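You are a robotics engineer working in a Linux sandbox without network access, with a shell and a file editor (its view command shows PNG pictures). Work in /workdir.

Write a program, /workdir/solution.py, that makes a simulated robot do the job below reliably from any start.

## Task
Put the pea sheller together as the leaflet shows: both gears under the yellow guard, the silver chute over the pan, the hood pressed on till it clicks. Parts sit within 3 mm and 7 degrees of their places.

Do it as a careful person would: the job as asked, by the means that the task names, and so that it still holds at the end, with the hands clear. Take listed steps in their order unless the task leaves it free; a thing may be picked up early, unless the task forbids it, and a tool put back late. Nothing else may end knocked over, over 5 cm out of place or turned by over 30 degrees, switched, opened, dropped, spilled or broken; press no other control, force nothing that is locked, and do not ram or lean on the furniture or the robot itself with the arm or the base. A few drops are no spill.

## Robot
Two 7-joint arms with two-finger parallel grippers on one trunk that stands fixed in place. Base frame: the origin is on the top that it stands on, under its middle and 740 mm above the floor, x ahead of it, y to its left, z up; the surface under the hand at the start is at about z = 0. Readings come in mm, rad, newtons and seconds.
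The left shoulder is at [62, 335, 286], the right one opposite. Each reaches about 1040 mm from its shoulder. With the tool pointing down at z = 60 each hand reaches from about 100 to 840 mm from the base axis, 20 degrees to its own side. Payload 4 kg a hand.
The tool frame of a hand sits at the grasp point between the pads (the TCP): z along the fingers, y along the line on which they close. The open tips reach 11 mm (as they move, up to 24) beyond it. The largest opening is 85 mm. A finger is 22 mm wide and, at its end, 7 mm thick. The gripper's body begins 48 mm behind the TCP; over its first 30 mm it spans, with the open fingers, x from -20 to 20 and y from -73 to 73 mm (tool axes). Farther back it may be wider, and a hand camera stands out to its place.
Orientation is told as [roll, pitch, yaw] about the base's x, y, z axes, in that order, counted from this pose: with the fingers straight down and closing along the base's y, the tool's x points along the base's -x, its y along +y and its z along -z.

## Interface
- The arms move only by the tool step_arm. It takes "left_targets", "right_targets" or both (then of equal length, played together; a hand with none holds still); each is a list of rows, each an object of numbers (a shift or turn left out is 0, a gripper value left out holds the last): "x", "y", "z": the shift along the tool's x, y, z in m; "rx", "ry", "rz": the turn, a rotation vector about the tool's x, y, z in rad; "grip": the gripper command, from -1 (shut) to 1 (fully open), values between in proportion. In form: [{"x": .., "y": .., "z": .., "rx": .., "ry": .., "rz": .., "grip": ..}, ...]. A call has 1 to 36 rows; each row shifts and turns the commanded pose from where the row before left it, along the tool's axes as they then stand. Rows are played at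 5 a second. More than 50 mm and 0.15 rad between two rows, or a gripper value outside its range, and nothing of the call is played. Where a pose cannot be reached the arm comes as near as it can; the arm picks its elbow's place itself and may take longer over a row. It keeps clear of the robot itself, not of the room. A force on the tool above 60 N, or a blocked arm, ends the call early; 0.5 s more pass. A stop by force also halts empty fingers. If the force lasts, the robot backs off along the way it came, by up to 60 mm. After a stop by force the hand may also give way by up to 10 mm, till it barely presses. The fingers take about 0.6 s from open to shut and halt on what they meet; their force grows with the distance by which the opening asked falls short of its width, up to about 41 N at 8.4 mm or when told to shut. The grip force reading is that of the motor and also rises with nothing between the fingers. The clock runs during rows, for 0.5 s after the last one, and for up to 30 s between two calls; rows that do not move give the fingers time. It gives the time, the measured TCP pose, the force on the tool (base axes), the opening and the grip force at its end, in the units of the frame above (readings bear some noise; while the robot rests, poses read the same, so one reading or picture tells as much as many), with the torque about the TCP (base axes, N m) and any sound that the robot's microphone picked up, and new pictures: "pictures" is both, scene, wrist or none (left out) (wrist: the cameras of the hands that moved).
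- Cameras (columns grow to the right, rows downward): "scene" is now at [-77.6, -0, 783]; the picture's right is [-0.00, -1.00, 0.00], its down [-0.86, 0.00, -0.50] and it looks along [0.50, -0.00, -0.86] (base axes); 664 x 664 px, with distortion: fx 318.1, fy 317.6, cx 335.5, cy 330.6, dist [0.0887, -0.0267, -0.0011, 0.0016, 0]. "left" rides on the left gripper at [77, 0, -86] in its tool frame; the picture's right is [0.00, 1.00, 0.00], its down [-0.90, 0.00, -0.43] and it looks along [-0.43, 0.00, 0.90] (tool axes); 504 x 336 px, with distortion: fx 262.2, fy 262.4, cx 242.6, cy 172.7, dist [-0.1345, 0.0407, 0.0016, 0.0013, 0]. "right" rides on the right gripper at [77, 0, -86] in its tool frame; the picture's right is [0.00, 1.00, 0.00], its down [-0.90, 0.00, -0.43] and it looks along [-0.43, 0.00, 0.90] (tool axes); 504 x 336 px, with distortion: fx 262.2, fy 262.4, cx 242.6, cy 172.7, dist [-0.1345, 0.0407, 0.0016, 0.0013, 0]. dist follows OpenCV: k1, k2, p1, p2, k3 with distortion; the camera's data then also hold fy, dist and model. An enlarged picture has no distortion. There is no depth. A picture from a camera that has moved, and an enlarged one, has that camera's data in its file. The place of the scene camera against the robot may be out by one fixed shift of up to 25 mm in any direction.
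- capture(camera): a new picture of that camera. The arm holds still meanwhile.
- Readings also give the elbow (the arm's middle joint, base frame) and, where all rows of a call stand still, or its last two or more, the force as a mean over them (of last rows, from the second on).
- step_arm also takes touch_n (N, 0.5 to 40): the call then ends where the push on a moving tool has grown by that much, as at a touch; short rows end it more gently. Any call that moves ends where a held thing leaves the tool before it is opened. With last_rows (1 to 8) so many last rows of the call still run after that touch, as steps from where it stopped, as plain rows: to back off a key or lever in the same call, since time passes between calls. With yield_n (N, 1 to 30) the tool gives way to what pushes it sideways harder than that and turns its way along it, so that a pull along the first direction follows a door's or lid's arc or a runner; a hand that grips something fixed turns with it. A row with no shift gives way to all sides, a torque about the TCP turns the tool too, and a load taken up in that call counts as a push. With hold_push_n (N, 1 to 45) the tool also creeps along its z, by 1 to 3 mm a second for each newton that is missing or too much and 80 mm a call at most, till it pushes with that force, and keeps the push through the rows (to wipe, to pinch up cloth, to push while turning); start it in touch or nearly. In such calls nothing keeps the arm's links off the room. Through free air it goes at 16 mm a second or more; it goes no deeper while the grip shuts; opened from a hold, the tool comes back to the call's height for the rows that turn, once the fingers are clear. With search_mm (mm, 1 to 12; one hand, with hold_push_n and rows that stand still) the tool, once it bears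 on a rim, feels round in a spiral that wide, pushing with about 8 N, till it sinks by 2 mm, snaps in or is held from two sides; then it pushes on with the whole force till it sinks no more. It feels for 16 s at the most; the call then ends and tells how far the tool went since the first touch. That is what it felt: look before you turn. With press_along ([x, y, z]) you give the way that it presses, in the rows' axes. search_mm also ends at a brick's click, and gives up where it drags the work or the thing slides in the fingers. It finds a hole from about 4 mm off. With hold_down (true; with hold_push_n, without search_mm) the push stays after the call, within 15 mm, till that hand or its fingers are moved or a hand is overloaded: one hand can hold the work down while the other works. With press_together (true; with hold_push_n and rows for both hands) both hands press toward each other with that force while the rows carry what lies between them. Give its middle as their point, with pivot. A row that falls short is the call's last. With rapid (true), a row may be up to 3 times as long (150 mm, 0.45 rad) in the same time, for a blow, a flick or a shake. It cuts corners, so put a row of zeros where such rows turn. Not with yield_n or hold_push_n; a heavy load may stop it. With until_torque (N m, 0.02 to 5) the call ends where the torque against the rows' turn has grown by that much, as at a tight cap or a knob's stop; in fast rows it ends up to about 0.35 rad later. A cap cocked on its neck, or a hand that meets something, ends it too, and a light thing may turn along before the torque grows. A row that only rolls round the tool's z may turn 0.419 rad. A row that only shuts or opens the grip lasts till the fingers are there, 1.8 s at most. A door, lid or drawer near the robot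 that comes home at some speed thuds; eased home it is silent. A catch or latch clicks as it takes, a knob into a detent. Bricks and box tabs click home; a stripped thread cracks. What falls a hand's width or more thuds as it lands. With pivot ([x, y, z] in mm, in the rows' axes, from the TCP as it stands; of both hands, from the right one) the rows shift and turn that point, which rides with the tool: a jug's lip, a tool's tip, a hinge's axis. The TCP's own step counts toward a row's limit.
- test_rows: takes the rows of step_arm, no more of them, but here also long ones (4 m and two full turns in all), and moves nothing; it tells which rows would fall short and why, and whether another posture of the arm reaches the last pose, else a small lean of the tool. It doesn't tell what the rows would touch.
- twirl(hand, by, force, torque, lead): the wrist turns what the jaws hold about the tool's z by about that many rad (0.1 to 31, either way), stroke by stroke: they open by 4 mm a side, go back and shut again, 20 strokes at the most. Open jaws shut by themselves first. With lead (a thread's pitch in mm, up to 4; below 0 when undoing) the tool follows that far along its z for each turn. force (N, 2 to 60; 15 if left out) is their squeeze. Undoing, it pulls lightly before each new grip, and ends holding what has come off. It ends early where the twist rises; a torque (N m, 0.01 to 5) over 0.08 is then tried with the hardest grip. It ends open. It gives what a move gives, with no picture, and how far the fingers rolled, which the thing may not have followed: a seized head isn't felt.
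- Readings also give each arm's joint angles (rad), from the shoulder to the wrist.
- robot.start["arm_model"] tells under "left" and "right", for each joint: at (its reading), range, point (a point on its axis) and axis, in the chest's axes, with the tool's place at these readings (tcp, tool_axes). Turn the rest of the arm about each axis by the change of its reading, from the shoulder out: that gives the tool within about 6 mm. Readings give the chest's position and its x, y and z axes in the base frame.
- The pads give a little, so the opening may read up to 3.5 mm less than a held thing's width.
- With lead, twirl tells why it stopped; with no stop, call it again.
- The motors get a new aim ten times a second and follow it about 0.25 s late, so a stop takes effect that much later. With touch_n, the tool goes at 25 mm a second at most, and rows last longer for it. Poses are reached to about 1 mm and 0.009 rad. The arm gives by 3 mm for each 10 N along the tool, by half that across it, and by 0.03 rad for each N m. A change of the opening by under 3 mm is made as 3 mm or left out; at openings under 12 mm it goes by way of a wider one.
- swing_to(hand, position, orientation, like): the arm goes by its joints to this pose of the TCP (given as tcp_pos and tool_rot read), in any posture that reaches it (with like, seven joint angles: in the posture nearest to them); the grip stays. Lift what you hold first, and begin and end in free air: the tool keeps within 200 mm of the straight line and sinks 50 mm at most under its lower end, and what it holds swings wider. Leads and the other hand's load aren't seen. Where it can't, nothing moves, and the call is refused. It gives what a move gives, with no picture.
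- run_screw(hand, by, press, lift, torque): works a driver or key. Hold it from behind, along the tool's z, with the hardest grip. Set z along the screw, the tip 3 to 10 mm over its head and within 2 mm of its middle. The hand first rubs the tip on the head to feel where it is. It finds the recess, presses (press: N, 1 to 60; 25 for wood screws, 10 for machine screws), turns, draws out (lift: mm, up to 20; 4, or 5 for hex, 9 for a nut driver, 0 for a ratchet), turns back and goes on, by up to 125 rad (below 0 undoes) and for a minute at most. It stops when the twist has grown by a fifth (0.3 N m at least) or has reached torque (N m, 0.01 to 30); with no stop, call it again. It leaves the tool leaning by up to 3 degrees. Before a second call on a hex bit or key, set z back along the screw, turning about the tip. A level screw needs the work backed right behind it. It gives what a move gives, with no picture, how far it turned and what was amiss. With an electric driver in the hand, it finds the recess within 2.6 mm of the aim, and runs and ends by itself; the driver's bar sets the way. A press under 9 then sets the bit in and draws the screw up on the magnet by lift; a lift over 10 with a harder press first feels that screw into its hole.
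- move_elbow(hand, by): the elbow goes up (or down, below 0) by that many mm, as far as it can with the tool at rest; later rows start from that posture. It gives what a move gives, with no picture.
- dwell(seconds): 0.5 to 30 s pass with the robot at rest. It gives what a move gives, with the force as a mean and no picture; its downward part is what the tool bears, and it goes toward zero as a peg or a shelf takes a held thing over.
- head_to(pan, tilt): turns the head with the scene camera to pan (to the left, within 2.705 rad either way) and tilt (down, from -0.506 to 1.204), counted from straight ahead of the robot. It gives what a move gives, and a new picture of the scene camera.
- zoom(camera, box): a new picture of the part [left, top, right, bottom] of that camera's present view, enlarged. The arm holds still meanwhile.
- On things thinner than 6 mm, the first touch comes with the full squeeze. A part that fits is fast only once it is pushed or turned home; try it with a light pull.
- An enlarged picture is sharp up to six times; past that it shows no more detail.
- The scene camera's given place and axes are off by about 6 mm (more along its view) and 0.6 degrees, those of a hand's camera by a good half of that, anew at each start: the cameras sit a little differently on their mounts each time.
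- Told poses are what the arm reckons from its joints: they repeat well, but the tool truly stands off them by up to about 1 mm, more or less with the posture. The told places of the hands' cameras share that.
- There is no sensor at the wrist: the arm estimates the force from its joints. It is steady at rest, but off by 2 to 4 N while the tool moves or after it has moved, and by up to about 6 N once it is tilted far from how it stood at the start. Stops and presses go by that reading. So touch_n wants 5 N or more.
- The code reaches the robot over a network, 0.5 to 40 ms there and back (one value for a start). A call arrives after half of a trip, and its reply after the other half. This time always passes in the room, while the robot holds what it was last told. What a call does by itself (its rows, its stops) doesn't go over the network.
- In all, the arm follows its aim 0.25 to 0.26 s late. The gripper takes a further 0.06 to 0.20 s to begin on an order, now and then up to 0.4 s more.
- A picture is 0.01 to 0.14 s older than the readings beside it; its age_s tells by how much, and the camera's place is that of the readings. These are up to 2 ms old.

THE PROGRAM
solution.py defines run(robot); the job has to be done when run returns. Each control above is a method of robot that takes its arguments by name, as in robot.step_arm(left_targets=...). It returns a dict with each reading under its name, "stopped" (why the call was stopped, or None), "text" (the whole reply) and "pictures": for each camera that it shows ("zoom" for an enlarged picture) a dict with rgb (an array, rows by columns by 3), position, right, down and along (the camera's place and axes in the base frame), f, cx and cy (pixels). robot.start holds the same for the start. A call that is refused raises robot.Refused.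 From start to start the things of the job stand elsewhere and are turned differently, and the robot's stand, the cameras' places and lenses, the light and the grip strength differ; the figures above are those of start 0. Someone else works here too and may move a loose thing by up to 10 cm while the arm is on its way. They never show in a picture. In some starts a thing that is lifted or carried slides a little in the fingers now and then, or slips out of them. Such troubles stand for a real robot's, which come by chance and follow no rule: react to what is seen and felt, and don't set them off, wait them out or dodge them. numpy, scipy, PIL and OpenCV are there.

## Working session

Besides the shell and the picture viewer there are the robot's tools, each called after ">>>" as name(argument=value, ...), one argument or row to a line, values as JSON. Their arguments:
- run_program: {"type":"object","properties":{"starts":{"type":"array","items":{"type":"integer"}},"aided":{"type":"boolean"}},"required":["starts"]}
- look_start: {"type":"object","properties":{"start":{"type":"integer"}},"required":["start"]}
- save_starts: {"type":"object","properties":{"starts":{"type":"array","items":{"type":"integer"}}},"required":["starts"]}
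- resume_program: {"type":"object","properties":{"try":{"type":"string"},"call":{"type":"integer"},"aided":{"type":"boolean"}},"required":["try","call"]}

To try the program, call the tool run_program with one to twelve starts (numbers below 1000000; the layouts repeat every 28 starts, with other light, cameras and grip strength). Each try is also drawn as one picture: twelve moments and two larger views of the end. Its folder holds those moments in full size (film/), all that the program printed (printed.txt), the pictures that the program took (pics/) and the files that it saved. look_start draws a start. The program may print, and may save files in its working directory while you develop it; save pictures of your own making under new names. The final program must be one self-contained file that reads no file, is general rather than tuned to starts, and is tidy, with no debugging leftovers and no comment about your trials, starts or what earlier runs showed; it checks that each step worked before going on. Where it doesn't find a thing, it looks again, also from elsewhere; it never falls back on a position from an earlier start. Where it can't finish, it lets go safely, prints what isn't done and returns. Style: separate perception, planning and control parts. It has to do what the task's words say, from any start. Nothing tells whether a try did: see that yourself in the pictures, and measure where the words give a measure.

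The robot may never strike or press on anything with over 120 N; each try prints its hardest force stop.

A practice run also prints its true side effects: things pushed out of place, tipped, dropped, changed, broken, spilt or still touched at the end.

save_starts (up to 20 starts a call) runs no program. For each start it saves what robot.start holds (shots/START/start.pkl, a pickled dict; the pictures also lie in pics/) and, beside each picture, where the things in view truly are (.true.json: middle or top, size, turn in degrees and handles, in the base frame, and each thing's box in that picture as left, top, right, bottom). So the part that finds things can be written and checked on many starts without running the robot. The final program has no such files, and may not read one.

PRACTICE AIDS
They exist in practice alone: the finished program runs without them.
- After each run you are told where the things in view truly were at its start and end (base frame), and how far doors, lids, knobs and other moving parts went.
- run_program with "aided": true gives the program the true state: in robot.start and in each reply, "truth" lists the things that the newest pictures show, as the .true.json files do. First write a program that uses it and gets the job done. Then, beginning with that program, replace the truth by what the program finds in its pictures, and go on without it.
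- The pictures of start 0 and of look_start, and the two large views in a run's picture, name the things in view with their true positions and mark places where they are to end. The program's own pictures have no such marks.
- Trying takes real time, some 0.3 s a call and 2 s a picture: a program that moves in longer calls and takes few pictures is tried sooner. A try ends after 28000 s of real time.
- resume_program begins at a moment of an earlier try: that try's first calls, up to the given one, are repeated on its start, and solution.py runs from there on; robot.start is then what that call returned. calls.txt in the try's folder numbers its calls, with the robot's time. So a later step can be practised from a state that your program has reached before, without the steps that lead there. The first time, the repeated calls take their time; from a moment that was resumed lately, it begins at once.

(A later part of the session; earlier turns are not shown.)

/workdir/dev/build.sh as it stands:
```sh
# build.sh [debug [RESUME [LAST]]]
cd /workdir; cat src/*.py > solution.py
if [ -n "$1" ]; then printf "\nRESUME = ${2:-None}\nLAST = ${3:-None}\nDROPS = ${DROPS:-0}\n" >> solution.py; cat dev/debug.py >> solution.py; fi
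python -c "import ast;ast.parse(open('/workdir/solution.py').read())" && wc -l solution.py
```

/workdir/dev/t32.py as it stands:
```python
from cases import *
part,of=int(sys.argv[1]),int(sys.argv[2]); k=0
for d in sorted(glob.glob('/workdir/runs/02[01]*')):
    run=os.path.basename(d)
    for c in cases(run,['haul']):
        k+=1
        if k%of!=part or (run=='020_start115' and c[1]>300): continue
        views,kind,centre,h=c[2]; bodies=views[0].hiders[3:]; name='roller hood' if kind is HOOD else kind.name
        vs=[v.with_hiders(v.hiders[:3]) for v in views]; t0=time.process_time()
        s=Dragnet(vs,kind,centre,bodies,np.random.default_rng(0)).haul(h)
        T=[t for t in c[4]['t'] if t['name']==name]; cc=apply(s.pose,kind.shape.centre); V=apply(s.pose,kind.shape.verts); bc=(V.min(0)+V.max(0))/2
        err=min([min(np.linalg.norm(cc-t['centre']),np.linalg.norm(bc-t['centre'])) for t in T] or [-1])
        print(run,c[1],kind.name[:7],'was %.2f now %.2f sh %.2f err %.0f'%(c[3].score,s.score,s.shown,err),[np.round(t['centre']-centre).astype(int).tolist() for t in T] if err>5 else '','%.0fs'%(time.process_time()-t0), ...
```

```bash
cd /workdir; pgrep -f t32.py; cat /tmp/t32_0.txt /tmp/t32_1.txt | sort | tail -18; grep -n "busy_arm" src/60_job.py; grep -c "def set_right" src/30_perception.py
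```

```text
021_start122 281 hull ch was 0.24 now 0.31 sh 0.62 err 307 [[-304, -4, -64]] 33s
021_start122 447 gear gu was 0.43 now 0.37 sh 0.37 err 278 [[-209, 164, -60]] 31s
021_start123 141 crank r was 0.61 now 0.61 sh 0.77 err 2  22s
021_start123 184 nylon b was 0.75 now 0.76 sh 0.70 err 1  21s
021_start124 236 plain r was 0.40 now 0.32 sh 0.29 err 109 [[201, -71, -59]] 28s
021_start124 356 feed ch was 0.29 now 0.30 sh 0.35 err 50 [[-169, -177, -55]] 29s
021_start124 422 feed ch was 0.36 now 0.34 sh 0.78 err 381 [[305, -299, -43]] 30s
021_start124 491 feed ch was 0.61 now 0.66 sh 1.00 err 4  8s
021_start125 300 hood was 0.70 now 0.70 sh 0.73 err 1  18s
021_start126 136 crank r was 0.45 now 0.70 sh 0.39 err 49 [[135, -90, -61]] 30s
021_start126 276 pressur was 0.78 now 0.78 sh 0.63 err 1  15s
021_start126 359 feed ch was 0.35 now 0.73 sh 0.80 err 1  27s
021_start126 434 feed ch was 0.25 now 0.41 sh 0.20 err 450 [[377, -141, -25]] 25s
021_start127 351 hood was 0.71 now 0.70 sh 0.64 err 1  19s
021_start129 154 crank r was 0.65 now 0.65 sh 0.75 err 2  23s
021_start129 217 nylon b was 0.30 now 0.64 sh 0.54 err 1  36s
021_start130 159 bronze  was 0.77 now 0.77 sh 0.60 err 1  22s
021_start130 80 pea pan was 0.73 now 0.73 sh 0.89 err 2  19s
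368:    def busy_arm(self):
401:            self.scout.doubt(self.busy_arm(), things[0])
518:        arm, frame = self.busy_arm(), self.bench.frame.pose
552:            self.scout.hunt(self.busy_arm(), frame, self.bench.lost())
1
```

```bash
cd /workdir; sh dev/build.sh; cat dev/mockall.sh; timeout 560 sh dev/mockall.sh 2>&1 | tail -32 | cut -c1-170
```

```text
2744 solution.py
export OMP_NUM_THREADS=1 OPENBLAS_NUM_THREADS=1; cd /workdir/dev
(python mock.py "${1:-range(0,28,2)}" > /tmp/a.txt 2>&1 & python mock.py "${2:-range(1,28,2)}" > /tmp/b.txt 2>&1; wait); cat /tmp/a.txt /tmp/b.txt | sort -n -s -k1,1
0 sim 468 cpu 27 calls 191 tests 66 sw 12 pea p:r0 bronz:r0 bronz:l0 crank:r12 nylon:l0 nylon:l0 plain:r29*33/0 plain:l0 press:l0 press:r11 hull :r0 feed :l0 gear :l0 hoo
1 sim 418 cpu 11 calls 167 tests 58 sw 10 pea p:l0 bronz:r0 bronz:r0 crank:r5 nylon:r0 nylon:r0 plain:r11 press:l0 press:l0 hull :r0 feed :l0 gear :r0 hood:r33p1 |
2 sim 428 cpu 5 calls 167 tests 59 sw 11 pea p:l0 bronz:r0 bronz:r0 crank:r12 nylon:r0 nylon:l0 plain:r0 press:l0 press:l0 hull :l0 feed :r0 gear :r0 hood:l33 |
3 sim 466 cpu 12 calls 189 tests 66 sw 12 pea p:r0 bronz:r0 bronz:l0 crank:r22*22/0 crank:r12 nylon:l0 nylon:l0 plain:l33*33/0 plain:l0 press:l0 press:r0 hull :r0 feed :l
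4 sim 426 cpu 12 calls 186 tests 64 sw 10 pea p:r0 bronz:r0 bronz:r0*0/0p1 bronz:r0 crank:r22*22/0 crank:r5 nylon:r0 nylon:l0 plain:r0 press:l0 press:r0 hull :l0 feed :l0
5 sim 455 cpu 20 calls 189 tests 67 sw 13 pea p:r0 bronz:r0 bronz:l0 crank:r22*22/0 crank:r5 nylon:l0 nylon:l0 plain:l11 press:r0 press:l0 hull :r0 feed :r0 gear :l0 hood
6 sim 438 cpu 15 calls 178 tests 62 sw 11 pea p:r0 bronz:r0 bronz:l11 crank:r12 nylon:l0 nylon:l0 plain:r0*0/0p1 plain:r0 press:r0 press:r0 hull :r0 feed :l0 gear :l0 hoo
7 sim 391 cpu 7 calls 164 tests 57 sw 9 pea p:r0 bronz:r0 bronz:r0 crank:l12 nylon:r0 nylon:r0 plain:r3 press:l0 press:l0 hull :l0 feed :r0 gear :r0 hood:r0 |
8 sim 468 cpu 9 calls 181 tests 63 sw 12 pea p:r0 bronz:r0 bronz:l0 crank:r22*22/0 crank:r5 nylon:l0 nylon:l0 plain:l11 press:r0 press:r0 hull :r0 feed :l0 gear :r11 hood
9 sim 454 cpu 12 calls 182 tests 66 sw 15 pea p:r22 bronz:l0 bronz:r0 crank:r12 nylon:l0 nylon:r0 plain:l11 press:r0 press:r0 hull :l0 feed :l0 gear :r0 hood:l44*44/0s0.2
10 sim 475 cpu 13 calls 191 tests 67 sw 13 pea p:r0 bronz:l0 bronz:r0 crank:r5 nylon:r0 nylon:l11*11/0p1 nylon:r0 plain:l0 press:l0 press:l0 hull :r0 feed :r0 gear :l0 ho
11 sim 421 cpu 11 calls 169 tests 61 sw 13 pea p:l0 bronz:r0 bronz:l0 crank:r12 nylon:l0 nylon:l0 plain:l0 press:r0 press:l0 hull :r0 feed :r0 gear :l0 hood:l33s0.2 |
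12 sim 464 cpu 31 calls 189 tests 66 sw 12 pea p:r0 bronz:r0 bronz:l0 crank:r12s0.2 nylon:r0 nylon:l0 plain:r44*44/0p1 plain:r0 press:l0 press:l0 hull :r0 feed :l0 gear :
13 sim 396 cpu 7 calls 165 tests 58 sw 10 pea p:r0 bronz:l0 bronz:r0 crank:r12 nylon:r0 nylon:l0 plain:l11 press:l0 press:l11 hull :l0 feed :l0 gear :r0 hood:l33 |
14 sim 413 cpu 8 calls 166 tests 58 sw 10 pea p:r0 bronz:r0 bronz:l0 crank:r12 nylon:r0 nylon:l0 plain:l11 press:l0 press:l0 hull :l0 feed :r0 gear :l0 hood:l33p1 |
15 sim 451 cpu 12 calls 187 tests 65 sw 11 pea p:r0 bronz:r0 bronz:r0 crank:r22*22/0 crank:r5 nylon:l0 nylon:r0 plain:l22*22/0 plain:l0 press:r0 press:l0 hull :r0 feed :r
16 sim 471 cpu 12 calls 199 tests 67 sw 10 pea p:r0 bronz:r0 bronz:r11 crank:r22*22/0 crank:r5 nylon:r0 nylon:r0*0/0p1 nylon:r0 plain:l44*44/0 plain:r0 press:r0 press:l0 
17 sim 422 cpu 8 calls 175 tests 60 sw 9 pea p:l33p2 bronz:l0 bronz:r0 crank:r33*33/0 crank:r5 nylon:r0 nylon:l0 plain:r0 press:r0 press:r0 hull :r0 feed :l0 gear :l0 hoo
18 sim 442 cpu 7 calls 178 tests 65 sw 14 pea p:r0 bronz:l0 bronz:l0 crank:r12 nylon:l0 nylon:l11 plain:r44*44/0 plain:r0 press:l0 press:r0 hull :r0 feed :l0 gear :r0 hoo
19 sim 484 cpu 9 calls 201 tests 69 sw 12 pea p:r0 bronz:r0 bronz:l0 crank:r22*22/0 crank:r5 nylon:r0 nylon:l0 plain:r33*33/0 plain:r0 press:r0 press:l22*22/0p1 press:r0 
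20 sim 432 cpu 12 calls 178 tests 63 sw 12 pea p:l0 bronz:l0 bronz:r0 crank:l44*44/0s0.2 crank:r5 nylon:r0 nylon:l0 plain:l0 press:r0 press:r11 hull :r0 feed :r0 gear :l0
21 sim 435 cpu 12 calls 176 tests 62 sw 11 pea p:l11 bronz:r0 bronz:r0 crank:r12 nylon:r0 nylon:r0 plain:l0 press:l0 press:l11 hull :r0 feed :l0 gear :r0 hood:l44*44/0s0.
22 sim 399 cpu 5 calls 166 tests 58 sw 10 pea p:r0 bronz:l0 bronz:r0 crank:r12 nylon:l0 nylon:r0 plain:r0 press:l0 press:l0 hull :l0 feed :l0 gear :l0 hood:l33s0.2 |
23 sim 443 cpu 11 calls 179 tests 61 sw 10 pea p:r0 bronz:r0 bronz:l0 crank:r22*22/0 crank:r5 nylon:l0 nylon:l0 plain:l0 press:r0 press:l0 hull :l0 feed :l0 gear :l11 hoo
24 sim 455 cpu 7 calls 188 tests 66 sw 12 pea p:r33p2 bronz:r0 bronz:l0 crank:r22*22/0 crank:r5 nylon:l0 nylon:l0 plain:l44*44/0s0.4 plain:r0 press:l0 press:l0 hull :r0 f
25 sim 414 cpu 6 calls 167 tests 60 sw 12 pea p:r0 bronz:l0 bronz:l0 crank:r12 nylon:r0 nylon:r0 plain:r0 press:r0 press:l0 hull :r0 feed :l0 gear :r0 hood:l33 |
26 sim 466 cpu 8 calls 189 tests 65 sw 11 pea p:r0 bronz:r0 bronz:r0 crank:r22*22/0 crank:r5 nylon:l0 nylon:l0 plain:r44*44/0 plain:l0 press:r0 press:l0 hull :l0 feed :r0
27 sim 429 cpu 8 calls 178 tests 62 sw 11 pea p:l0 bronz:r0 bronz:l0 crank:r22*22/0 crank:r12 nylon:r0 nylon:r0 plain:r0 press:r0 press:l0 hull :r0 feed :r0 gear :l11 hoo
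```

```bash
cd /workdir; sh dev/build.sh debug; grep -n "^DROPS\|^RESUME\|^LAST" solution.py; cat dev/sum.py | head -60
```

```text
2923 solution.py
2746:RESUME = None
2747:LAST = None
2748:DROPS = 0
import sys,glob,re,itertools
for f in sorted(glob.glob(f'/workdir/runs/{sys.argv[1]}*/log.txt'),key=lambda f:int(f.split('start')[1].split('/')[0])):
    out=[]
    for l in open(f):
        m=re.match(r'\s*[\d.]+ #(\d+)\s+(.*)',l)
        if not m: out.append(l.strip()[:80]) if 'Error' in l else 0; continue
        n,s=m.groups()
        p=re.match(r'pick (\w)\w+ (\w{3}).* final=(\w+) pinch (\d+) lean (\d+) skew (\S+)',s)
        if p: out.append(f"{p[2]}:{p[1]}{p[5]}"+('*' if p[3]=='False' else '')+(f'p{p[4]}' if p[4]!='0' else '')+(f's{p[6]}' if p[6]!='0.0' else ''))
        elif s.startswith('PRINT'): out.append('DONE' if 'put together' in s else 'STOPPED' if 'Stopped' in s else f"[{re.sub(' +',' ',s[6:].replace('Setback: ','').replace('the ','').replace(' out of fingers.','').split(' err')[0].replace('shown ',''))[:50]}]@{n}")
        elif s.startswith('probe'): out.append(f'probe@{n}')
        elif s.startswith(('face','way_out','way_back','inspect','REFUSED')): out.append(s.split()[0]+'@'+n)
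        elif s.startswith('all_round'): out.append('look')
        elif s.startswith('STOP') and 'as much as was asked' not in s and 'sank' not in s and 'left the tool' not in s: out.append('{'+s.split('):')[-1][:50]+'}@'+n)
        elif 'heard' in s and 'EXTRA' in s: out.append('<'+re.search(r"'heard': '([^']*)",s)[1]+'>')
        elif s.startswith('press ('): out.append('P'+s[7:9])
        elif s.startswith('END'): out.append(s[4:]+' sim'+l.split()[0])
    o=[]
    if len(sys.argv)>2: out=[x for x in out if not re.match(r'\w{3}:\w\d+$|P\d\d|<',x)]
    for k,g in itertools.groupby(out,lambda s:s.split('@')[0]):
        g=list(g); o.append(g[0]+(f'x{len(g)}' if len(g)>1 else ''))
    print(f.split('start')[1].split('/')[0]+':',' '.join(o))
```

>>> run_program(
  starts=[200,201,202,203,204,205,206,207,208,209,210,211],
)

```text
start 200: the program ran to its end; ended at 526 s after 326 calls; force stops 0; side effects: none; picture: runs/022_start200/film.png
truly, at the start (base frame, mm): pea pan middle [419.0, -224.0, 17.0], turned 165.0 degrees; bronze bearing middle [501.0, 62.0, 7.0], turned -74.0 degrees; bronze bearing middle [326.0, -145.0, 7.0], turned 91.0 degrees; nylon bearing middle [215.0, -16.0, 13.0], turned -54.0 degrees; nylon bearing middle [228.0, -198.0, 13.0], turned -17.0 degrees; pressure block middle [288.0, 121.0, 10.0], turned 58.0 degrees; pressure block middle [240.0, 182.0, 10.0], turned 105.0 degrees; crank roller middle [863.0, -196.0, 11.0], turned 19.0 degrees; plain roller middle [676.0, -235.0, 13.0], turned -152.0 degrees; feed chute middle [16.0, -110.0, 23.0], turned -19.0 degrees; hull chute middle [380.0, 174.0, 18.0], turned -48.0 degrees; gear guard middle [611.0, 117.0, 38.0], turned 51.0 degrees; roller hood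 middle [860.0, 71.0, 16.0], turned -176.0 degrees; leaflet middle [743.0, 284.0, 133.0], turned -7.0 degrees
truly, at the end (base frame, mm): pea pan middle [491.0, -97.0, 35.0], turned -180.0 degrees; bronze bearing middle [536.0, -30.0, 93.0], turned 0.0 degrees; bronze bearing middle [444.0, -30.0, 93.0], turned -180.0 degrees; pressure block middle [444.0, -30.0, 137.0], turned 0.0 degrees; crank roller middle [506.0, -30.0, 74.0], turned 0.0 degrees; plain roller middle [482.0, -30.0, 126.0], turned 0.0 degrees; feed chute middle [490.0, -85.0, 107.0], turned 0.0 degrees; hull chute middle [490.0, 25.0, 102.0], turned 0.0 degrees; gear guard middle [418.0, -30.0, 110.0], turned 0.0 degrees; roller hood middle [490.0, -30.0, 154.0], turned 180.0 degrees

start 201: the program ran to its end; ended at 591 s after 351 calls; force stops 0; side effects: none; picture: runs/022_start201/film.png
truly, at the start (base frame, mm): pea pan middle [521.0, -265.0, 17.0], turned -128.0 degrees; bronze bearing middle [326.0, 176.0, 7.0], turned 47.0 degrees; bronze bearing middle [309.0, 7.0, 7.0], turned -179.0 degrees; nylon bearing middle [516.0, 135.0, 13.0], turned 1.0 degrees; nylon bearing middle [225.0, -106.0, 13.0], turned -125.0 degrees; pressure block middle [569.0, 162.0, 10.0], turned -13.0 degrees; pressure block middle [178.0, 30.0, 10.0], turned -19.0 degrees; crank roller middle [845.0, -247.0, 11.0], turned 18.0 degrees; plain roller middle [756.0, 79.0, 13.0], turned 155.0 degrees; feed chute middle [357.0, -233.0, 23.0], turned 105.0 degrees; hull chute middle [172.0, 175.0, 18.0], turned 22.0 degrees; gear guard middle [397.0, 66.0, 38.0], turned 67.0 degrees; roller hood middle [909.0, -11.0, 16.0], turned 32.0 degrees
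truly, at the end (base frame, mm): pea pan middle [490.0, -97.0, 35.0], turned -180.0 degrees; bronze bearing middle [536.0, -30.0, 93.0], turned 0.0 degrees; bronze bearing middle [444.0, -29.0, 93.0], turned 180.0 degrees; nylon bearing middle [444.0, -30.0, 113.0], turned 0.0 degrees; nylon bearing middle [536.0, -30.0, 113.0], turned -180.0 degrees; pressure block middle [536.0, -30.0, 137.0], turned 0.0 degrees; crank roller middle [508.0, -30.0, 74.0], turned 0.0 degrees; plain roller middle [482.0, -30.0, 126.0], turned 0.0 degrees; feed chute middle [491.0, -85.0, 107.0], turned 0.0 degrees; hull chute middle [490.0, 25.0, 102.0], turned 0.0 degrees; gear guard middle [418.0, -30.0, 110.0], turned 0.0 degrees; roller hood middle [490.0, -30.0, 154.0], turned 0.0 degrees

start 202: the program ran to its end; ended at 659 s after 405 calls; force stops 0; side effects: none; picture: runs/022_start202/film.png
truly, at the start (base frame, mm): pea pan middle [498.0, -290.0, 17.0], turned -84.0 degrees; bronze bearing middle [170.0, -44.0, 7.0], turned -110.0 degrees; bronze bearing middle [474.0, -204.0, 7.0], turned -156.0 degrees; nylon bearing middle [183.0, -206.0, 13.0], turned 82.0 degrees; nylon bearing middle [468.0, 152.0, 13.0], turned 126.0 degrees; pressure block middle [193.0, 162.0, 10.0], turned 127.0 degrees; pressure block middle [324.0, -190.0, 10.0], turned 38.0 degrees; crank roller middle [760.0, -95.0, 11.0], turned -1.0 degrees; plain roller middle [453.0, 61.0, 13.0], turned -2.0 degrees; feed chute middle [51.0, -190.0, 23.0], turned -77.0 degrees; hull chute middle [314.0, -24.0, 18.0], turned -162.0 degrees; gear guard middle [196.0, -97.0, 38.0], turned 106.0 degrees; roller hood middle [751.0, -309.0, 16.0], turned 150.0 degrees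; roller rest middle [740.0, -10.0, 14.0], turned 0.0 degrees; leaflet middle [796.0, 213.0, 133.0], turned 6.0 degrees
truly, at the end (base frame, mm): pea pan middle [490.0, -98.0, 35.0], turned 0.0 degrees; bronze bearing middle [444.0, -30.0, 93.0], turned 180.0 degrees; nylon bearing middle [444.0, -30.0, 113.0], turned 180.0 degrees; pressure block middle [444.0, -30.0, 137.0], turned 0.0 degrees; crank roller middle [507.0, -30.0, 74.0], turned 0.0 degrees; plain roller middle [482.0, -30.0, 126.0], turned 0.0 degrees; feed chute middle [490.0, -85.0, 107.0], turned 0.0 degrees; hull chute middle [491.0, 25.0, 102.0], turned 0.0 degrees; gear guard middle [418.0, -30.0, 110.0], turned 0.0 degrees; roller hood middle [490.0, -30.0, 154.0], turned 180.0 degrees

start 203: the program ran to its end; ended at 666 s after 418 calls; force stops 0; side effects: none; picture: runs/022_start203/film.png
truly, at the start (base frame, mm): pea pan middle [459.0, -239.0, 17.0], turned 3.0 degrees; bronze bearing middle [353.0, 21.0, 7.0], turned 75.0 degrees; bronze bearing middle [237.0, 30.0, 7.0], turned 88.0 degrees; nylon bearing middle [285.0, 247.0, 13.0], turned -132.0 degrees; nylon bearing middle [456.0, -52.0, 13.0], turned 139.0 degrees; pressure block middle [319.0, 169.0, 10.0], turned 77.0 degrees; pressure block middle [388.0, 164.0, 10.0], turned -54.0 degrees; crank roller middle [216.0, -404.0, 11.0], turned -81.0 degrees; plain roller middle [383.0, -395.0, 18.0], turned -173.0 degrees; feed chute middle [106.0, 210.0, 23.0], turned -54.0 degrees; hull chute middle [388.0, 240.0, 18.0], turned -174.0 degrees; gear guard middle [522.0, 92.0, 38.0], turned 10.0 degrees; roller hood middle [466.0, -504.0, 16.0], turned -84.0 degrees; roller rest middle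 [324.0, -381.0, 14.0], turned -86.0 degrees; leaflet middle [652.0, -398.0, 133.0], turned -84.0 degrees
truly, at the end (base frame, mm): pea pan middle [251.0, -140.0, 35.0], turned 90.0 degrees; bronze bearing middle [320.0, -186.0, 93.0], turned 90.0 degrees; bronze bearing middle [320.0, -94.0, 93.0], turned 90.0 degrees; nylon bearing middle [320.0, -186.0, 113.0], turned -90.0 degrees; nylon bearing middle [320.0, -94.0, 113.0], turned 90.0 degrees; pressure block middle [320.0, -94.0, 137.0], turned 90.0 degrees; pressure block middle [320.0, -186.0, 137.0], turned -90.0 degrees; crank roller middle [320.0, -158.0, 74.0], turned -90.0 degrees; plain roller middle [320.0, -131.0, 126.0], turned -90.0 degrees; feed chute middle [265.0, -140.0, 107.0], turned -90.0 degrees; hull chute middle [375.0, -140.0, 102.0], turned -90.0 degrees; gear guard middle [320.0, -69.0, 110.0], turned -90.0 degrees; roller hood middle [320.0, -140.0, 154.0], turned -90.0 degrees

start 204: the program ran to its end; ended at 556 s after 321 calls; force stops 0; side effects: none; picture: runs/022_start204/film.png
truly, at the start (base frame, mm): pea pan middle [760.0, -273.0, 17.0], turned 33.0 degrees; bronze bearing middle [318.0, -99.0, 7.0], turned -75.0 degrees; bronze bearing middle [290.0, -258.0, 7.0], turned -5.0 degrees; nylon bearing middle [333.0, 148.0, 13.0], turned 36.0 degrees; nylon bearing middle [485.0, 158.0, 13.0], turned -100.0 degrees; pressure block middle [254.0, -128.0, 10.0], turned 6.0 degrees; pressure block middle [364.0, -210.0, 10.0], turned -91.0 degrees; crank roller middle [854.0, -118.0, 11.0], turned -1.0 degrees; plain roller middle [730.0, 66.0, 13.0], turned 160.0 degrees; feed chute middle [99.0, -182.0, 23.0], turned 11.0 degrees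; hull chute middle [164.0, 192.0, 18.0], turned 52.0 degrees; gear guard middle [485.0, -181.0, 38.0], turned 156.0 degrees; roller hood middle [915.0, 97.0, 16.0], turned 13.0 degrees
truly, at the end (base frame, mm): pea pan middle [491.0, -98.0, 35.0], turned -180.0 degrees; bronze bearing middle [444.0, -30.0, 93.0], turned 0.0 degrees; bronze bearing middle [536.0, -30.0, 93.0], turned 0.0 degrees; nylon bearing middle [444.0, -30.0, 113.0], turned 0.0 degrees; nylon bearing middle [536.0, -30.0, 113.0], turned 180.0 degrees; pressure block middle [444.0, -30.0, 137.0], turned 0.0 degrees; pressure block middle [536.0, -30.0, 137.0], turned -180.0 degrees; crank roller middle [507.0, -30.0, 74.0], turned 0.0 degrees; plain roller middle [481.0, -31.0, 126.0], turned 0.0 degrees; feed chute middle [491.0, -85.0, 107.0], turned 0.0 degrees; hull chute middle [491.0, 25.0, 102.0], turned 0.0 degrees; gear guard middle [418.0, -30.0, 110.0], turned 0.0 degrees; roller hood middle [490.0, -30.0, 154.0], turned 0.0 degrees

start 205: the program ran to its end; ended at 533 s after 328 calls; force stops 0; side effects: none; picture: runs/022_start205/film.png
truly, at the start (base frame, mm): pea pan middle [741.0, 96.0, 17.0], turned -28.0 degrees; bronze bearing middle [453.0, 159.0, 7.0], turned 157.0 degrees; bronze bearing middle [285.0, -84.0, 7.0], turned -90.0 degrees; nylon bearing middle [307.0, 184.0, 13.0], turned 15.0 degrees; nylon bearing middle [341.0, 32.0, 13.0], turned 7.0 degrees; pressure block middle [141.0, 132.0, 10.0], turned 62.0 degrees; pressure block middle [324.0, -19.0, 10.0], turned -131.0 degrees; crank roller middle [772.0, -251.0, 11.0], turned -27.0 degrees; plain roller middle [642.0, -25.0, 13.0], turned -95.0 degrees; feed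 chute middle [200.0, -112.0, 23.0], turned 105.0 degrees; hull chute middle [179.0, 33.0, 18.0], turned -98.0 degrees; gear guard middle [379.0, -176.0, 38.0], turned -59.0 degrees; roller hood middle [893.0, -41.0, 16.0], turned -55.0 degrees
truly, at the end (base frame, mm): pea pan middle [490.0, -98.0, 35.0], turned 0.0 degrees; bronze bearing middle [444.0, -30.0, 93.0], turned 180.0 degrees; bronze bearing middle [536.0, -29.0, 93.0], turned 0.0 degrees; nylon bearing middle [536.0, -30.0, 113.0], turned 0.0 degrees; nylon bearing middle [444.0, -30.0, 113.0], turned 0.0 degrees; pressure block middle [444.0, -30.0, 137.0], turned -180.0 degrees; crank roller middle [508.0, -29.0, 74.0], turned 0.0 degrees; plain roller middle [483.0, -30.0, 126.0], turned 0.0 degrees; feed chute middle [491.0, -85.0, 107.0], turned 0.0 degrees; hull chute middle [491.0, 25.0, 102.0], turned 0.0 degrees; gear guard middle [419.0, -30.0, 110.0], turned 0.0 degrees; roller hood middle [490.0, -30.0, 154.0], turned 0.0 degrees

start 206: the program ran to its end; ended at 687 s after 407 calls; force stops 0; side effects: none; picture: runs/022_start206/film.png
truly, at the start (base frame, mm): pea pan middle [551.0, -242.0, 17.0], turned -46.0 degrees; bronze bearing middle [325.0, 68.0, 7.0], turned 128.0 degrees; bronze bearing middle [126.0, 84.0, 7.0], turned -106.0 degrees; nylon bearing middle [198.0, 100.0, 13.0], turned 22.0 degrees; nylon bearing middle [30.0, -228.0, 13.0], turned -113.0 degrees; pressure block middle [293.0, 4.0, 10.0], turned 111.0 degrees; pressure block middle [123.0, -175.0, 10.0], turned -1.0 degrees; crank roller middle [755.0, -193.0, 11.0], turned -9.0 degrees; plain roller middle [634.0, 67.0, 13.0], turned 149.0 degrees; feed chute middle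 [369.0, -235.0, 23.0], turned -91.0 degrees; hull chute middle [182.0, -45.0, 18.0], turned 2.0 degrees; gear guard middle [490.0, 128.0, 38.0], turned -57.0 degrees; roller hood middle [998.0, -75.0, 16.0], turned -70.0 degrees; leaflet middle [694.0, 292.0, 133.0], turned -1.0 degrees
truly, at the end (base frame, mm): pea pan middle [490.0, -98.0, 35.0], turned 0.0 degrees; bronze bearing middle [444.0, -30.0, 93.0], turned 180.0 degrees; bronze bearing middle [536.0, -30.0, 93.0], turned 180.0 degrees; nylon bearing middle [536.0, -30.0, 113.0], turned 180.0 degrees; pressure block middle [444.0, -30.0, 137.0], turned 180.0 degrees; crank roller middle [506.0, -30.0, 74.0], turned 0.0 degrees; plain roller middle [482.0, -31.0, 126.0], turned 0.0 degrees; feed chute middle [490.0, -85.0, 107.0], turned 0.0 degrees; hull chute middle [491.0, 25.0, 102.0], turned 0.0 degrees; gear guard middle [419.0, -30.0, 110.0], turned 0.0 degrees; roller hood middle [490.0, -30.0, 154.0], turned 180.0 degrees

start 207: the program ran to its end; ended at 500 s after 322 calls; force stops 0; side effects: none; picture: runs/022_start207/film.png
truly, at the start (base frame, mm): pea pan middle [678.0, 106.0, 17.0], turned -105.0 degrees; bronze bearing middle [513.0, -319.0, 7.0], turned 21.0 degrees; bronze bearing middle [328.0, 59.0, 7.0], turned -35.0 degrees; nylon bearing middle [195.0, -130.0, 13.0], turned 71.0 degrees; nylon bearing middle [137.0, -74.0, 13.0], turned -171.0 degrees; pressure block middle [492.0, -263.0, 10.0], turned 162.0 degrees; pressure block middle [270.0, -173.0, 10.0], turned 12.0 degrees; crank roller middle [744.0, -121.0, 11.0], turned -16.0 degrees; plain roller middle [450.0, 92.0, 13.0], turned -150.0 degrees; feed chute middle [257.0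, -23.0, 23.0], turned 84.0 degrees; hull chute middle [121.0, 87.0, 18.0], turned 34.0 degrees; gear guard middle [264.0, 114.0, 38.0], turned 24.0 degrees; roller hood middle [888.0, 50.0, 16.0], turned 142.0 degrees; roller rest middle [740.0, -10.0, 14.0], turned 0.0 degrees
truly, at the end (base frame, mm): pea pan middle [489.0, -99.0, 35.0], turned -180.0 degrees; bronze bearing middle [444.0, -30.0, 93.0], turned 0.0 degrees; bronze bearing middle [536.0, -30.0, 93.0], turned 0.0 degrees; pressure block middle [444.0, -29.0, 137.0], turned 180.0 degrees; crank roller middle [506.0, -30.0, 74.0], turned 0.0 degrees; plain roller middle [482.0, -31.0, 126.0], turned 0.0 degrees; feed chute middle [491.0, -85.0, 107.0], turned 0.0 degrees; hull chute middle [490.0, 25.0, 102.0], turned 0.0 degrees; gear guard middle [419.0, -30.0, 110.0], turned 0.0 degrees; roller hood middle [490.0, -30.0, 154.0], turned 180.0 degrees

start 208: the program ran to its end; ended at 559 s after 343 calls; force stops 0; side effects: none; picture: runs/022_start208/film.png
truly, at the start (base frame, mm): pea pan middle [584.0, -292.0, 17.0], turned 24.0 degrees; bronze bearing middle [569.0, -207.0, 7.0], turned -171.0 degrees; bronze bearing middle [406.0, 167.0, 7.0], turned -62.0 degrees; nylon bearing middle [310.0, 170.0, 13.0], turned 88.0 degrees; nylon bearing middle [185.0, 45.0, 13.0], turned -87.0 degrees; pressure block middle [200.0, -224.0, 10.0], turned 102.0 degrees; pressure block middle [534.0, 145.0, 10.0], turned -12.0 degrees; crank roller middle [836.0, -207.0, 11.0], turned 20.0 degrees; plain roller middle [958.0, 14.0, 13.0], turned 108.0 degrees; feed chute middle [56.0, -142.0, 23.0], turned 42.0 degrees; hull chute middle [394.0, -244.0, 18.0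], turned 143.0 degrees; gear guard middle [523.0, 83.0, 38.0], turned 5.0 degrees; roller hood middle [710.0, 129.0, 16.0], turned -28.0 degrees
truly, at the end (base frame, mm): pea pan middle [490.0, -98.0, 35.0], turned 0.0 degrees; bronze bearing middle [444.0, -30.0, 93.0], turned -180.0 degrees; bronze bearing middle [536.0, -30.0, 93.0], turned 0.0 degrees; nylon bearing middle [536.0, -30.0, 113.0], turned 0.0 degrees; nylon bearing middle [444.0, -30.0, 113.0], turned 0.0 degrees; pressure block middle [536.0, -30.0, 137.0], turned -179.0 degrees; pressure block middle [444.0, -30.0, 137.0], turned 0.0 degrees; crank roller middle [508.0, -30.0, 74.0], turned 0.0 degrees; plain roller middle [482.0, -29.0, 126.0], turned 0.0 degrees; feed chute middle [490.0, -85.0, 107.0], turned 0.0 degrees; hull chute middle [490.0, 25.0, 102.0], turned 0.0 degrees; gear guard middle [419.0, -30.0, 110.0], turned 0.0 degrees; roller hood middle [490.0, -30.0, 154.0], turned 0.0 degrees

start 209: the program ran to its end; ended at 488 s after 311 calls; force stops 0; side effects: none; picture: runs/022_start209/film.png
truly, at the start (base frame, mm): pea pan middle [488.0, -283.0, 17.0], turned -7.0 degrees; bronze bearing middle [48.0, -98.0, 7.0], turned -29.0 degrees; bronze bearing middle [536.0, -192.0, 7.0], turned -155.0 degrees; nylon bearing middle [284.0, -197.0, 13.0], turned 60.0 degrees; nylon bearing middle [157.0, 112.0, 13.0], turned 63.0 degrees; pressure block middle [191.0, 50.0, 10.0], turned 41.0 degrees; pressure block middle [396.0, 76.0, 10.0], turned -70.0 degrees; crank roller middle [779.0, -225.0, 11.0], turned 24.0 degrees; plain roller middle [720.0, 89.0, 13.0], turned -153.0 degrees; feed chute middle [182.0, -276.0, 23.0], turned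 -1.0 degrees; hull chute middle [444.0, 155.0, 18.0], turned -12.0 degrees; gear guard middle [373.0, -240.0, 38.0], turned -34.0 degrees; roller hood middle [863.0, 22.0, 16.0], turned 139.0 degrees; roller rest middle [690.0, -10.0, 14.0], turned 0.0 degrees; leaflet middle [781.0, 275.0, 133.0], turned 3.0 degrees
truly, at the end (base frame, mm): pea pan middle [440.0, -97.0, 35.0], turned 0.0 degrees; bronze bearing middle [486.0, -30.0, 93.0], turned -180.0 degrees; nylon bearing middle [486.0, -30.0, 113.0], turned 0.0 degrees; pressure block middle [486.0, -30.0, 137.0], turned 0.0 degrees; crank roller middle [458.0, -30.0, 74.0], turned 0.0 degrees; plain roller middle [432.0, -30.0, 126.0], turned 0.0 degrees; feed chute middle [441.0, -85.0, 107.0], turned 0.0 degrees; hull chute middle [439.0, 25.0, 102.0], turned 0.0 degrees; gear guard middle [369.0, -30.0, 110.0], turned 0.0 degrees; roller hood middle [440.0, -30.0, 154.0], turned 180.0 degrees

start 210: the program ran to its end; ended at 491 s after 308 calls; force stops 0; side effects: none; picture: runs/022_start210/film.png
truly, at the start (base frame, mm): pea pan middle [495.0, -285.0, 17.0], turned -179.0 degrees; bronze bearing middle [370.0, -236.0, 7.0], turned 89.0 degrees; bronze bearing middle [524.0, 98.0, 7.0], turned -129.0 degrees; nylon bearing middle [392.0, 120.0, 13.0], turned -59.0 degrees; nylon bearing middle [435.0, -206.0, 13.0], turned -46.0 degrees; pressure block middle [116.0, 10.0, 10.0], turned 83.0 degrees; pressure block middle [348.0, 73.0, 10.0], turned 81.0 degrees; crank roller middle [818.0, -189.0, 11.0], turned 34.0 degrees; plain roller middle [756.0, 130.0, 13.0], turned -8.0 degrees; feed chute middle [273.0, -20.0, 23.0], turned -175.0 degrees; hull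 chute middle [251.0, -189.0, 18.0], turned 113.0 degrees; gear guard middle [298.0, 129.0, 38.0], turned -68.0 degrees; roller hood middle [868.0, 27.0, 16.0], turned 88.0 degrees; leaflet middle [732.0, 263.0, 133.0], turned 0.0 degrees
truly, at the end (base frame, mm): pea pan middle [491.0, -98.0, 35.0], turned -180.0 degrees; bronze bearing middle [444.0, -30.0, 93.0], turned 0.0 degrees; bronze bearing middle [536.0, -30.0, 93.0], turned -180.0 degrees; nylon bearing middle [536.0, -30.0, 113.0], turned 0.0 degrees; nylon bearing middle [444.0, -30.0, 113.0], turned 0.0 degrees; pressure block middle [536.0, -30.0, 137.0], turned -1.0 degrees; crank roller middle [507.0, -30.0, 74.0], turned 0.0 degrees; plain roller middle [482.0, -30.0, 126.0], turned 0.0 degrees; feed chute middle [489.0, -85.0, 107.0], turned 0.0 degrees; hull chute middle [490.0, 25.0, 102.0], turned 0.0 degrees; gear guard middle [419.0, -30.0, 110.0], turned 0.0 degrees; roller hood middle [490.0, -30.0, 154.0], turned -180.0 degrees

start 211: the program ran to its end; ended at 1768 s after 934 calls; force stops 0; side effects: sheller guard on the floor; picture: runs/022_start211/film.png
truly, at the start (base frame, mm): pea pan middle [689.0, -196.0, 17.0], turned -180.0 degrees; bronze bearing middle [311.0, -68.0, 7.0], turned 27.0 degrees; bronze bearing middle [288.0, -145.0, 7.0], turned -154.0 degrees; nylon bearing middle [599.0, -195.0, 13.0], turned -38.0 degrees; nylon bearing middle [411.0, 192.0, 13.0], turned 145.0 degrees; pressure block middle [477.0, 95.0, 10.0], turned 96.0 degrees; pressure block middle [261.0, -27.0, 10.0], turned -119.0 degrees; crank roller middle [855.0, -134.0, 11.0], turned -13.0 degrees; plain roller middle [777.0, 30.0, 13.0], turned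 -177.0 degrees; feed chute middle [270.0, 259.0, 23.0], turned 155.0 degrees; hull chute middle [184.0, 122.0, 18.0], turned -69.0 degrees; gear guard middle [392.0, -248.0, 38.0], turned -175.0 degrees; roller hood middle [929.0, -24.0, 16.0], turned 5.0 degrees; leaflet middle [719.0, 251.0, 133.0], turned 5.0 degrees
truly, at the end (base frame, mm): pea pan middle [490.0, -98.0, 35.0], turned 180.0 degrees; bronze bearing middle [444.0, -30.0, 93.0], turned 0.0 degrees; bronze bearing middle [536.0, -30.0, 93.0], turned 180.0 degrees; nylon bearing middle [536.0, -30.0, 113.0], turned -1.0 degrees; nylon bearing middle [444.0, -30.0, 113.0], turned 180.0 degrees; pressure block middle [536.0, -30.0, 137.0], turned -180.0 degrees; pressure block middle [444.0, -30.0, 137.0], turned 180.0 degrees; crank roller middle [506.0, -30.0, 74.0], turned 0.0 degrees; plain roller middle [482.0, -29.0, 126.0], turned 0.0 degrees; feed chute middle [490.0, -85.0, 107.0], turned 0.0 degrees; hull chute middle [489.0, 25.0, 102.0], turned 0.0 degrees; gear guard middle [913.0, -369.0, -728.0], turned 92.0 degrees; roller hood middle [929.0, -24.0, 16.0], turned 5.0 degrees
```

```bash
cd /workdir; python dev/sum.py 022 short | cut -c1-1500
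```

```text
200: bro:r0*p1 cra:r22* DONE cpu 74 sim526.4
201: lookx2 cra:r22* probe@297 hoo:r44* DONE cpu 110 sim591.0
202: [fingers did not close on bronze bearing.]@72 [crank roller slipped]@129 pla:r0*p1 probe@279 [hood slipped]@335x3 DONE cpu 96 sim659.0
203: [fingers did not close on nylon bearing.]@145 way_out@171 way_back@172 [hull chute slipped]@238 [gear guard slipped]@291 [haul gear g 4 0.44 0.61 at [-51. 71. 57.] ]@315 [home pea 0.56/0.22 3.1 0.07]@315 [haul gear g 4 0.41 0.69 at [-51. 74. 73.] ]@346 [home pea 0.55/0.22 3.0 0.07]@346 gea:l44* DONE cpu 174 sim666.2
204: cra:r22* hoo:l33s0.4 DONE cpu 69 sim555.8
205: probe@157x2 hoo:l44*s0.2 DONE cpu 77 sim533.4
206: nyl:l11*p1 hoo:r55*p1 [hood slipped]@315 [haul hood 4 0.37 0.32 at [ 191. -143. 30.] ]@346 [home pea 0.61/0.20 1.1 0.02]@346 [home gear 0.82/0.51 1.2 0.01]@346 look hoo:r57*p3 way_out@378 DONE cpu 150 sim687.2
207: [pea pan slipped]@55 DONE cpu 78 sim500.3
208: cra:r22* pla:r55*p1 gea:l11* DONE cpu 98 sim559.0
209: [fingers did not close on nylon bearing.]@148 probe@240 DONE cpu 73 sim488.1
210: [fingers did not close on nylon bearing.]@148 hoo:l33p1 DONE cpu 71 sim491.2
211: cra:r22* pla:l44* [fingers did not close on pressure block.]@216 probe@277 [gear guard slipped]@308 [haul gear g 4 0.25 0.60 at [-72. -60. 83.] ]@332 [home pea 0.52/0.19 0.5 0.01]@332 [haul gear g 4 0.22 0.63 at [86. 2. 87.] ]@363 [home pea 0.49/0.19 0.8 0.00]@363 inspect@374 face@374 [there is no way to take gear guard.]@381 [haul gear g 4 0.34 0.44 at [84. 2. 55.] ]@412 [home pea 0.55/0.20 1.0 0.02]@412 inspect@419 face@419 [haul gear g 4 0.35 0.27 at [150. -5. 41.] ]@446 [home pea 0.26/0.08 0.8 0.00]@446 [gear guard is not where it was seen.]@446 [haul gear g 4 0.29 0.43 at [-71. -83. 40.] ]@477 [home pea 0.52/0.19 1.7 0.01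]@477 inspect@484 face@484 [gear guard is not where it was seen.]@487 [haul gear g 4 0.41 0.62 at [-59. -65. 55.] ]@518 [home pea 0.77/0.36 1.0 0.02]@518 inspect@525 face@525 [haul gear g 4 0.40 0.52 at [ 70. -11. 141.] ]@552 [home pea 0.22/0.11 0.9 0.01]@552 [gear guard is not where it was seen.]@552 [haul gear g 4 0.34 0.51 at [83. 8. 51.] ]@583 [home pea 0.51/0.20 1.4 0.01]@583 inspect@590 face@590 [there is no way to take gear guard.]@594 [haul gear g 4 0.35 0.50 at [-72. -78. 35.] ]@625 [home pea 0.76/0.36 1.0 0.01]@625 inspect@632 face@632 [haul gear g 4 0.36 0.63 at [ 52. -5. 117.] ]@660 [home pea 0.39/0.16 1.4 0.03]@660 [there is no way to take gear guard.]@660 [haul gear g 4 0.43 0.42 at [-42. -81. 41.] ]@691 [home pea 0.80/0.36 0.9 0.02]@691 inspect@698 face@698 [gear guard is not where it was seen.]@701 [haul gear g 4 0.42 0.40 at [-38. -
```

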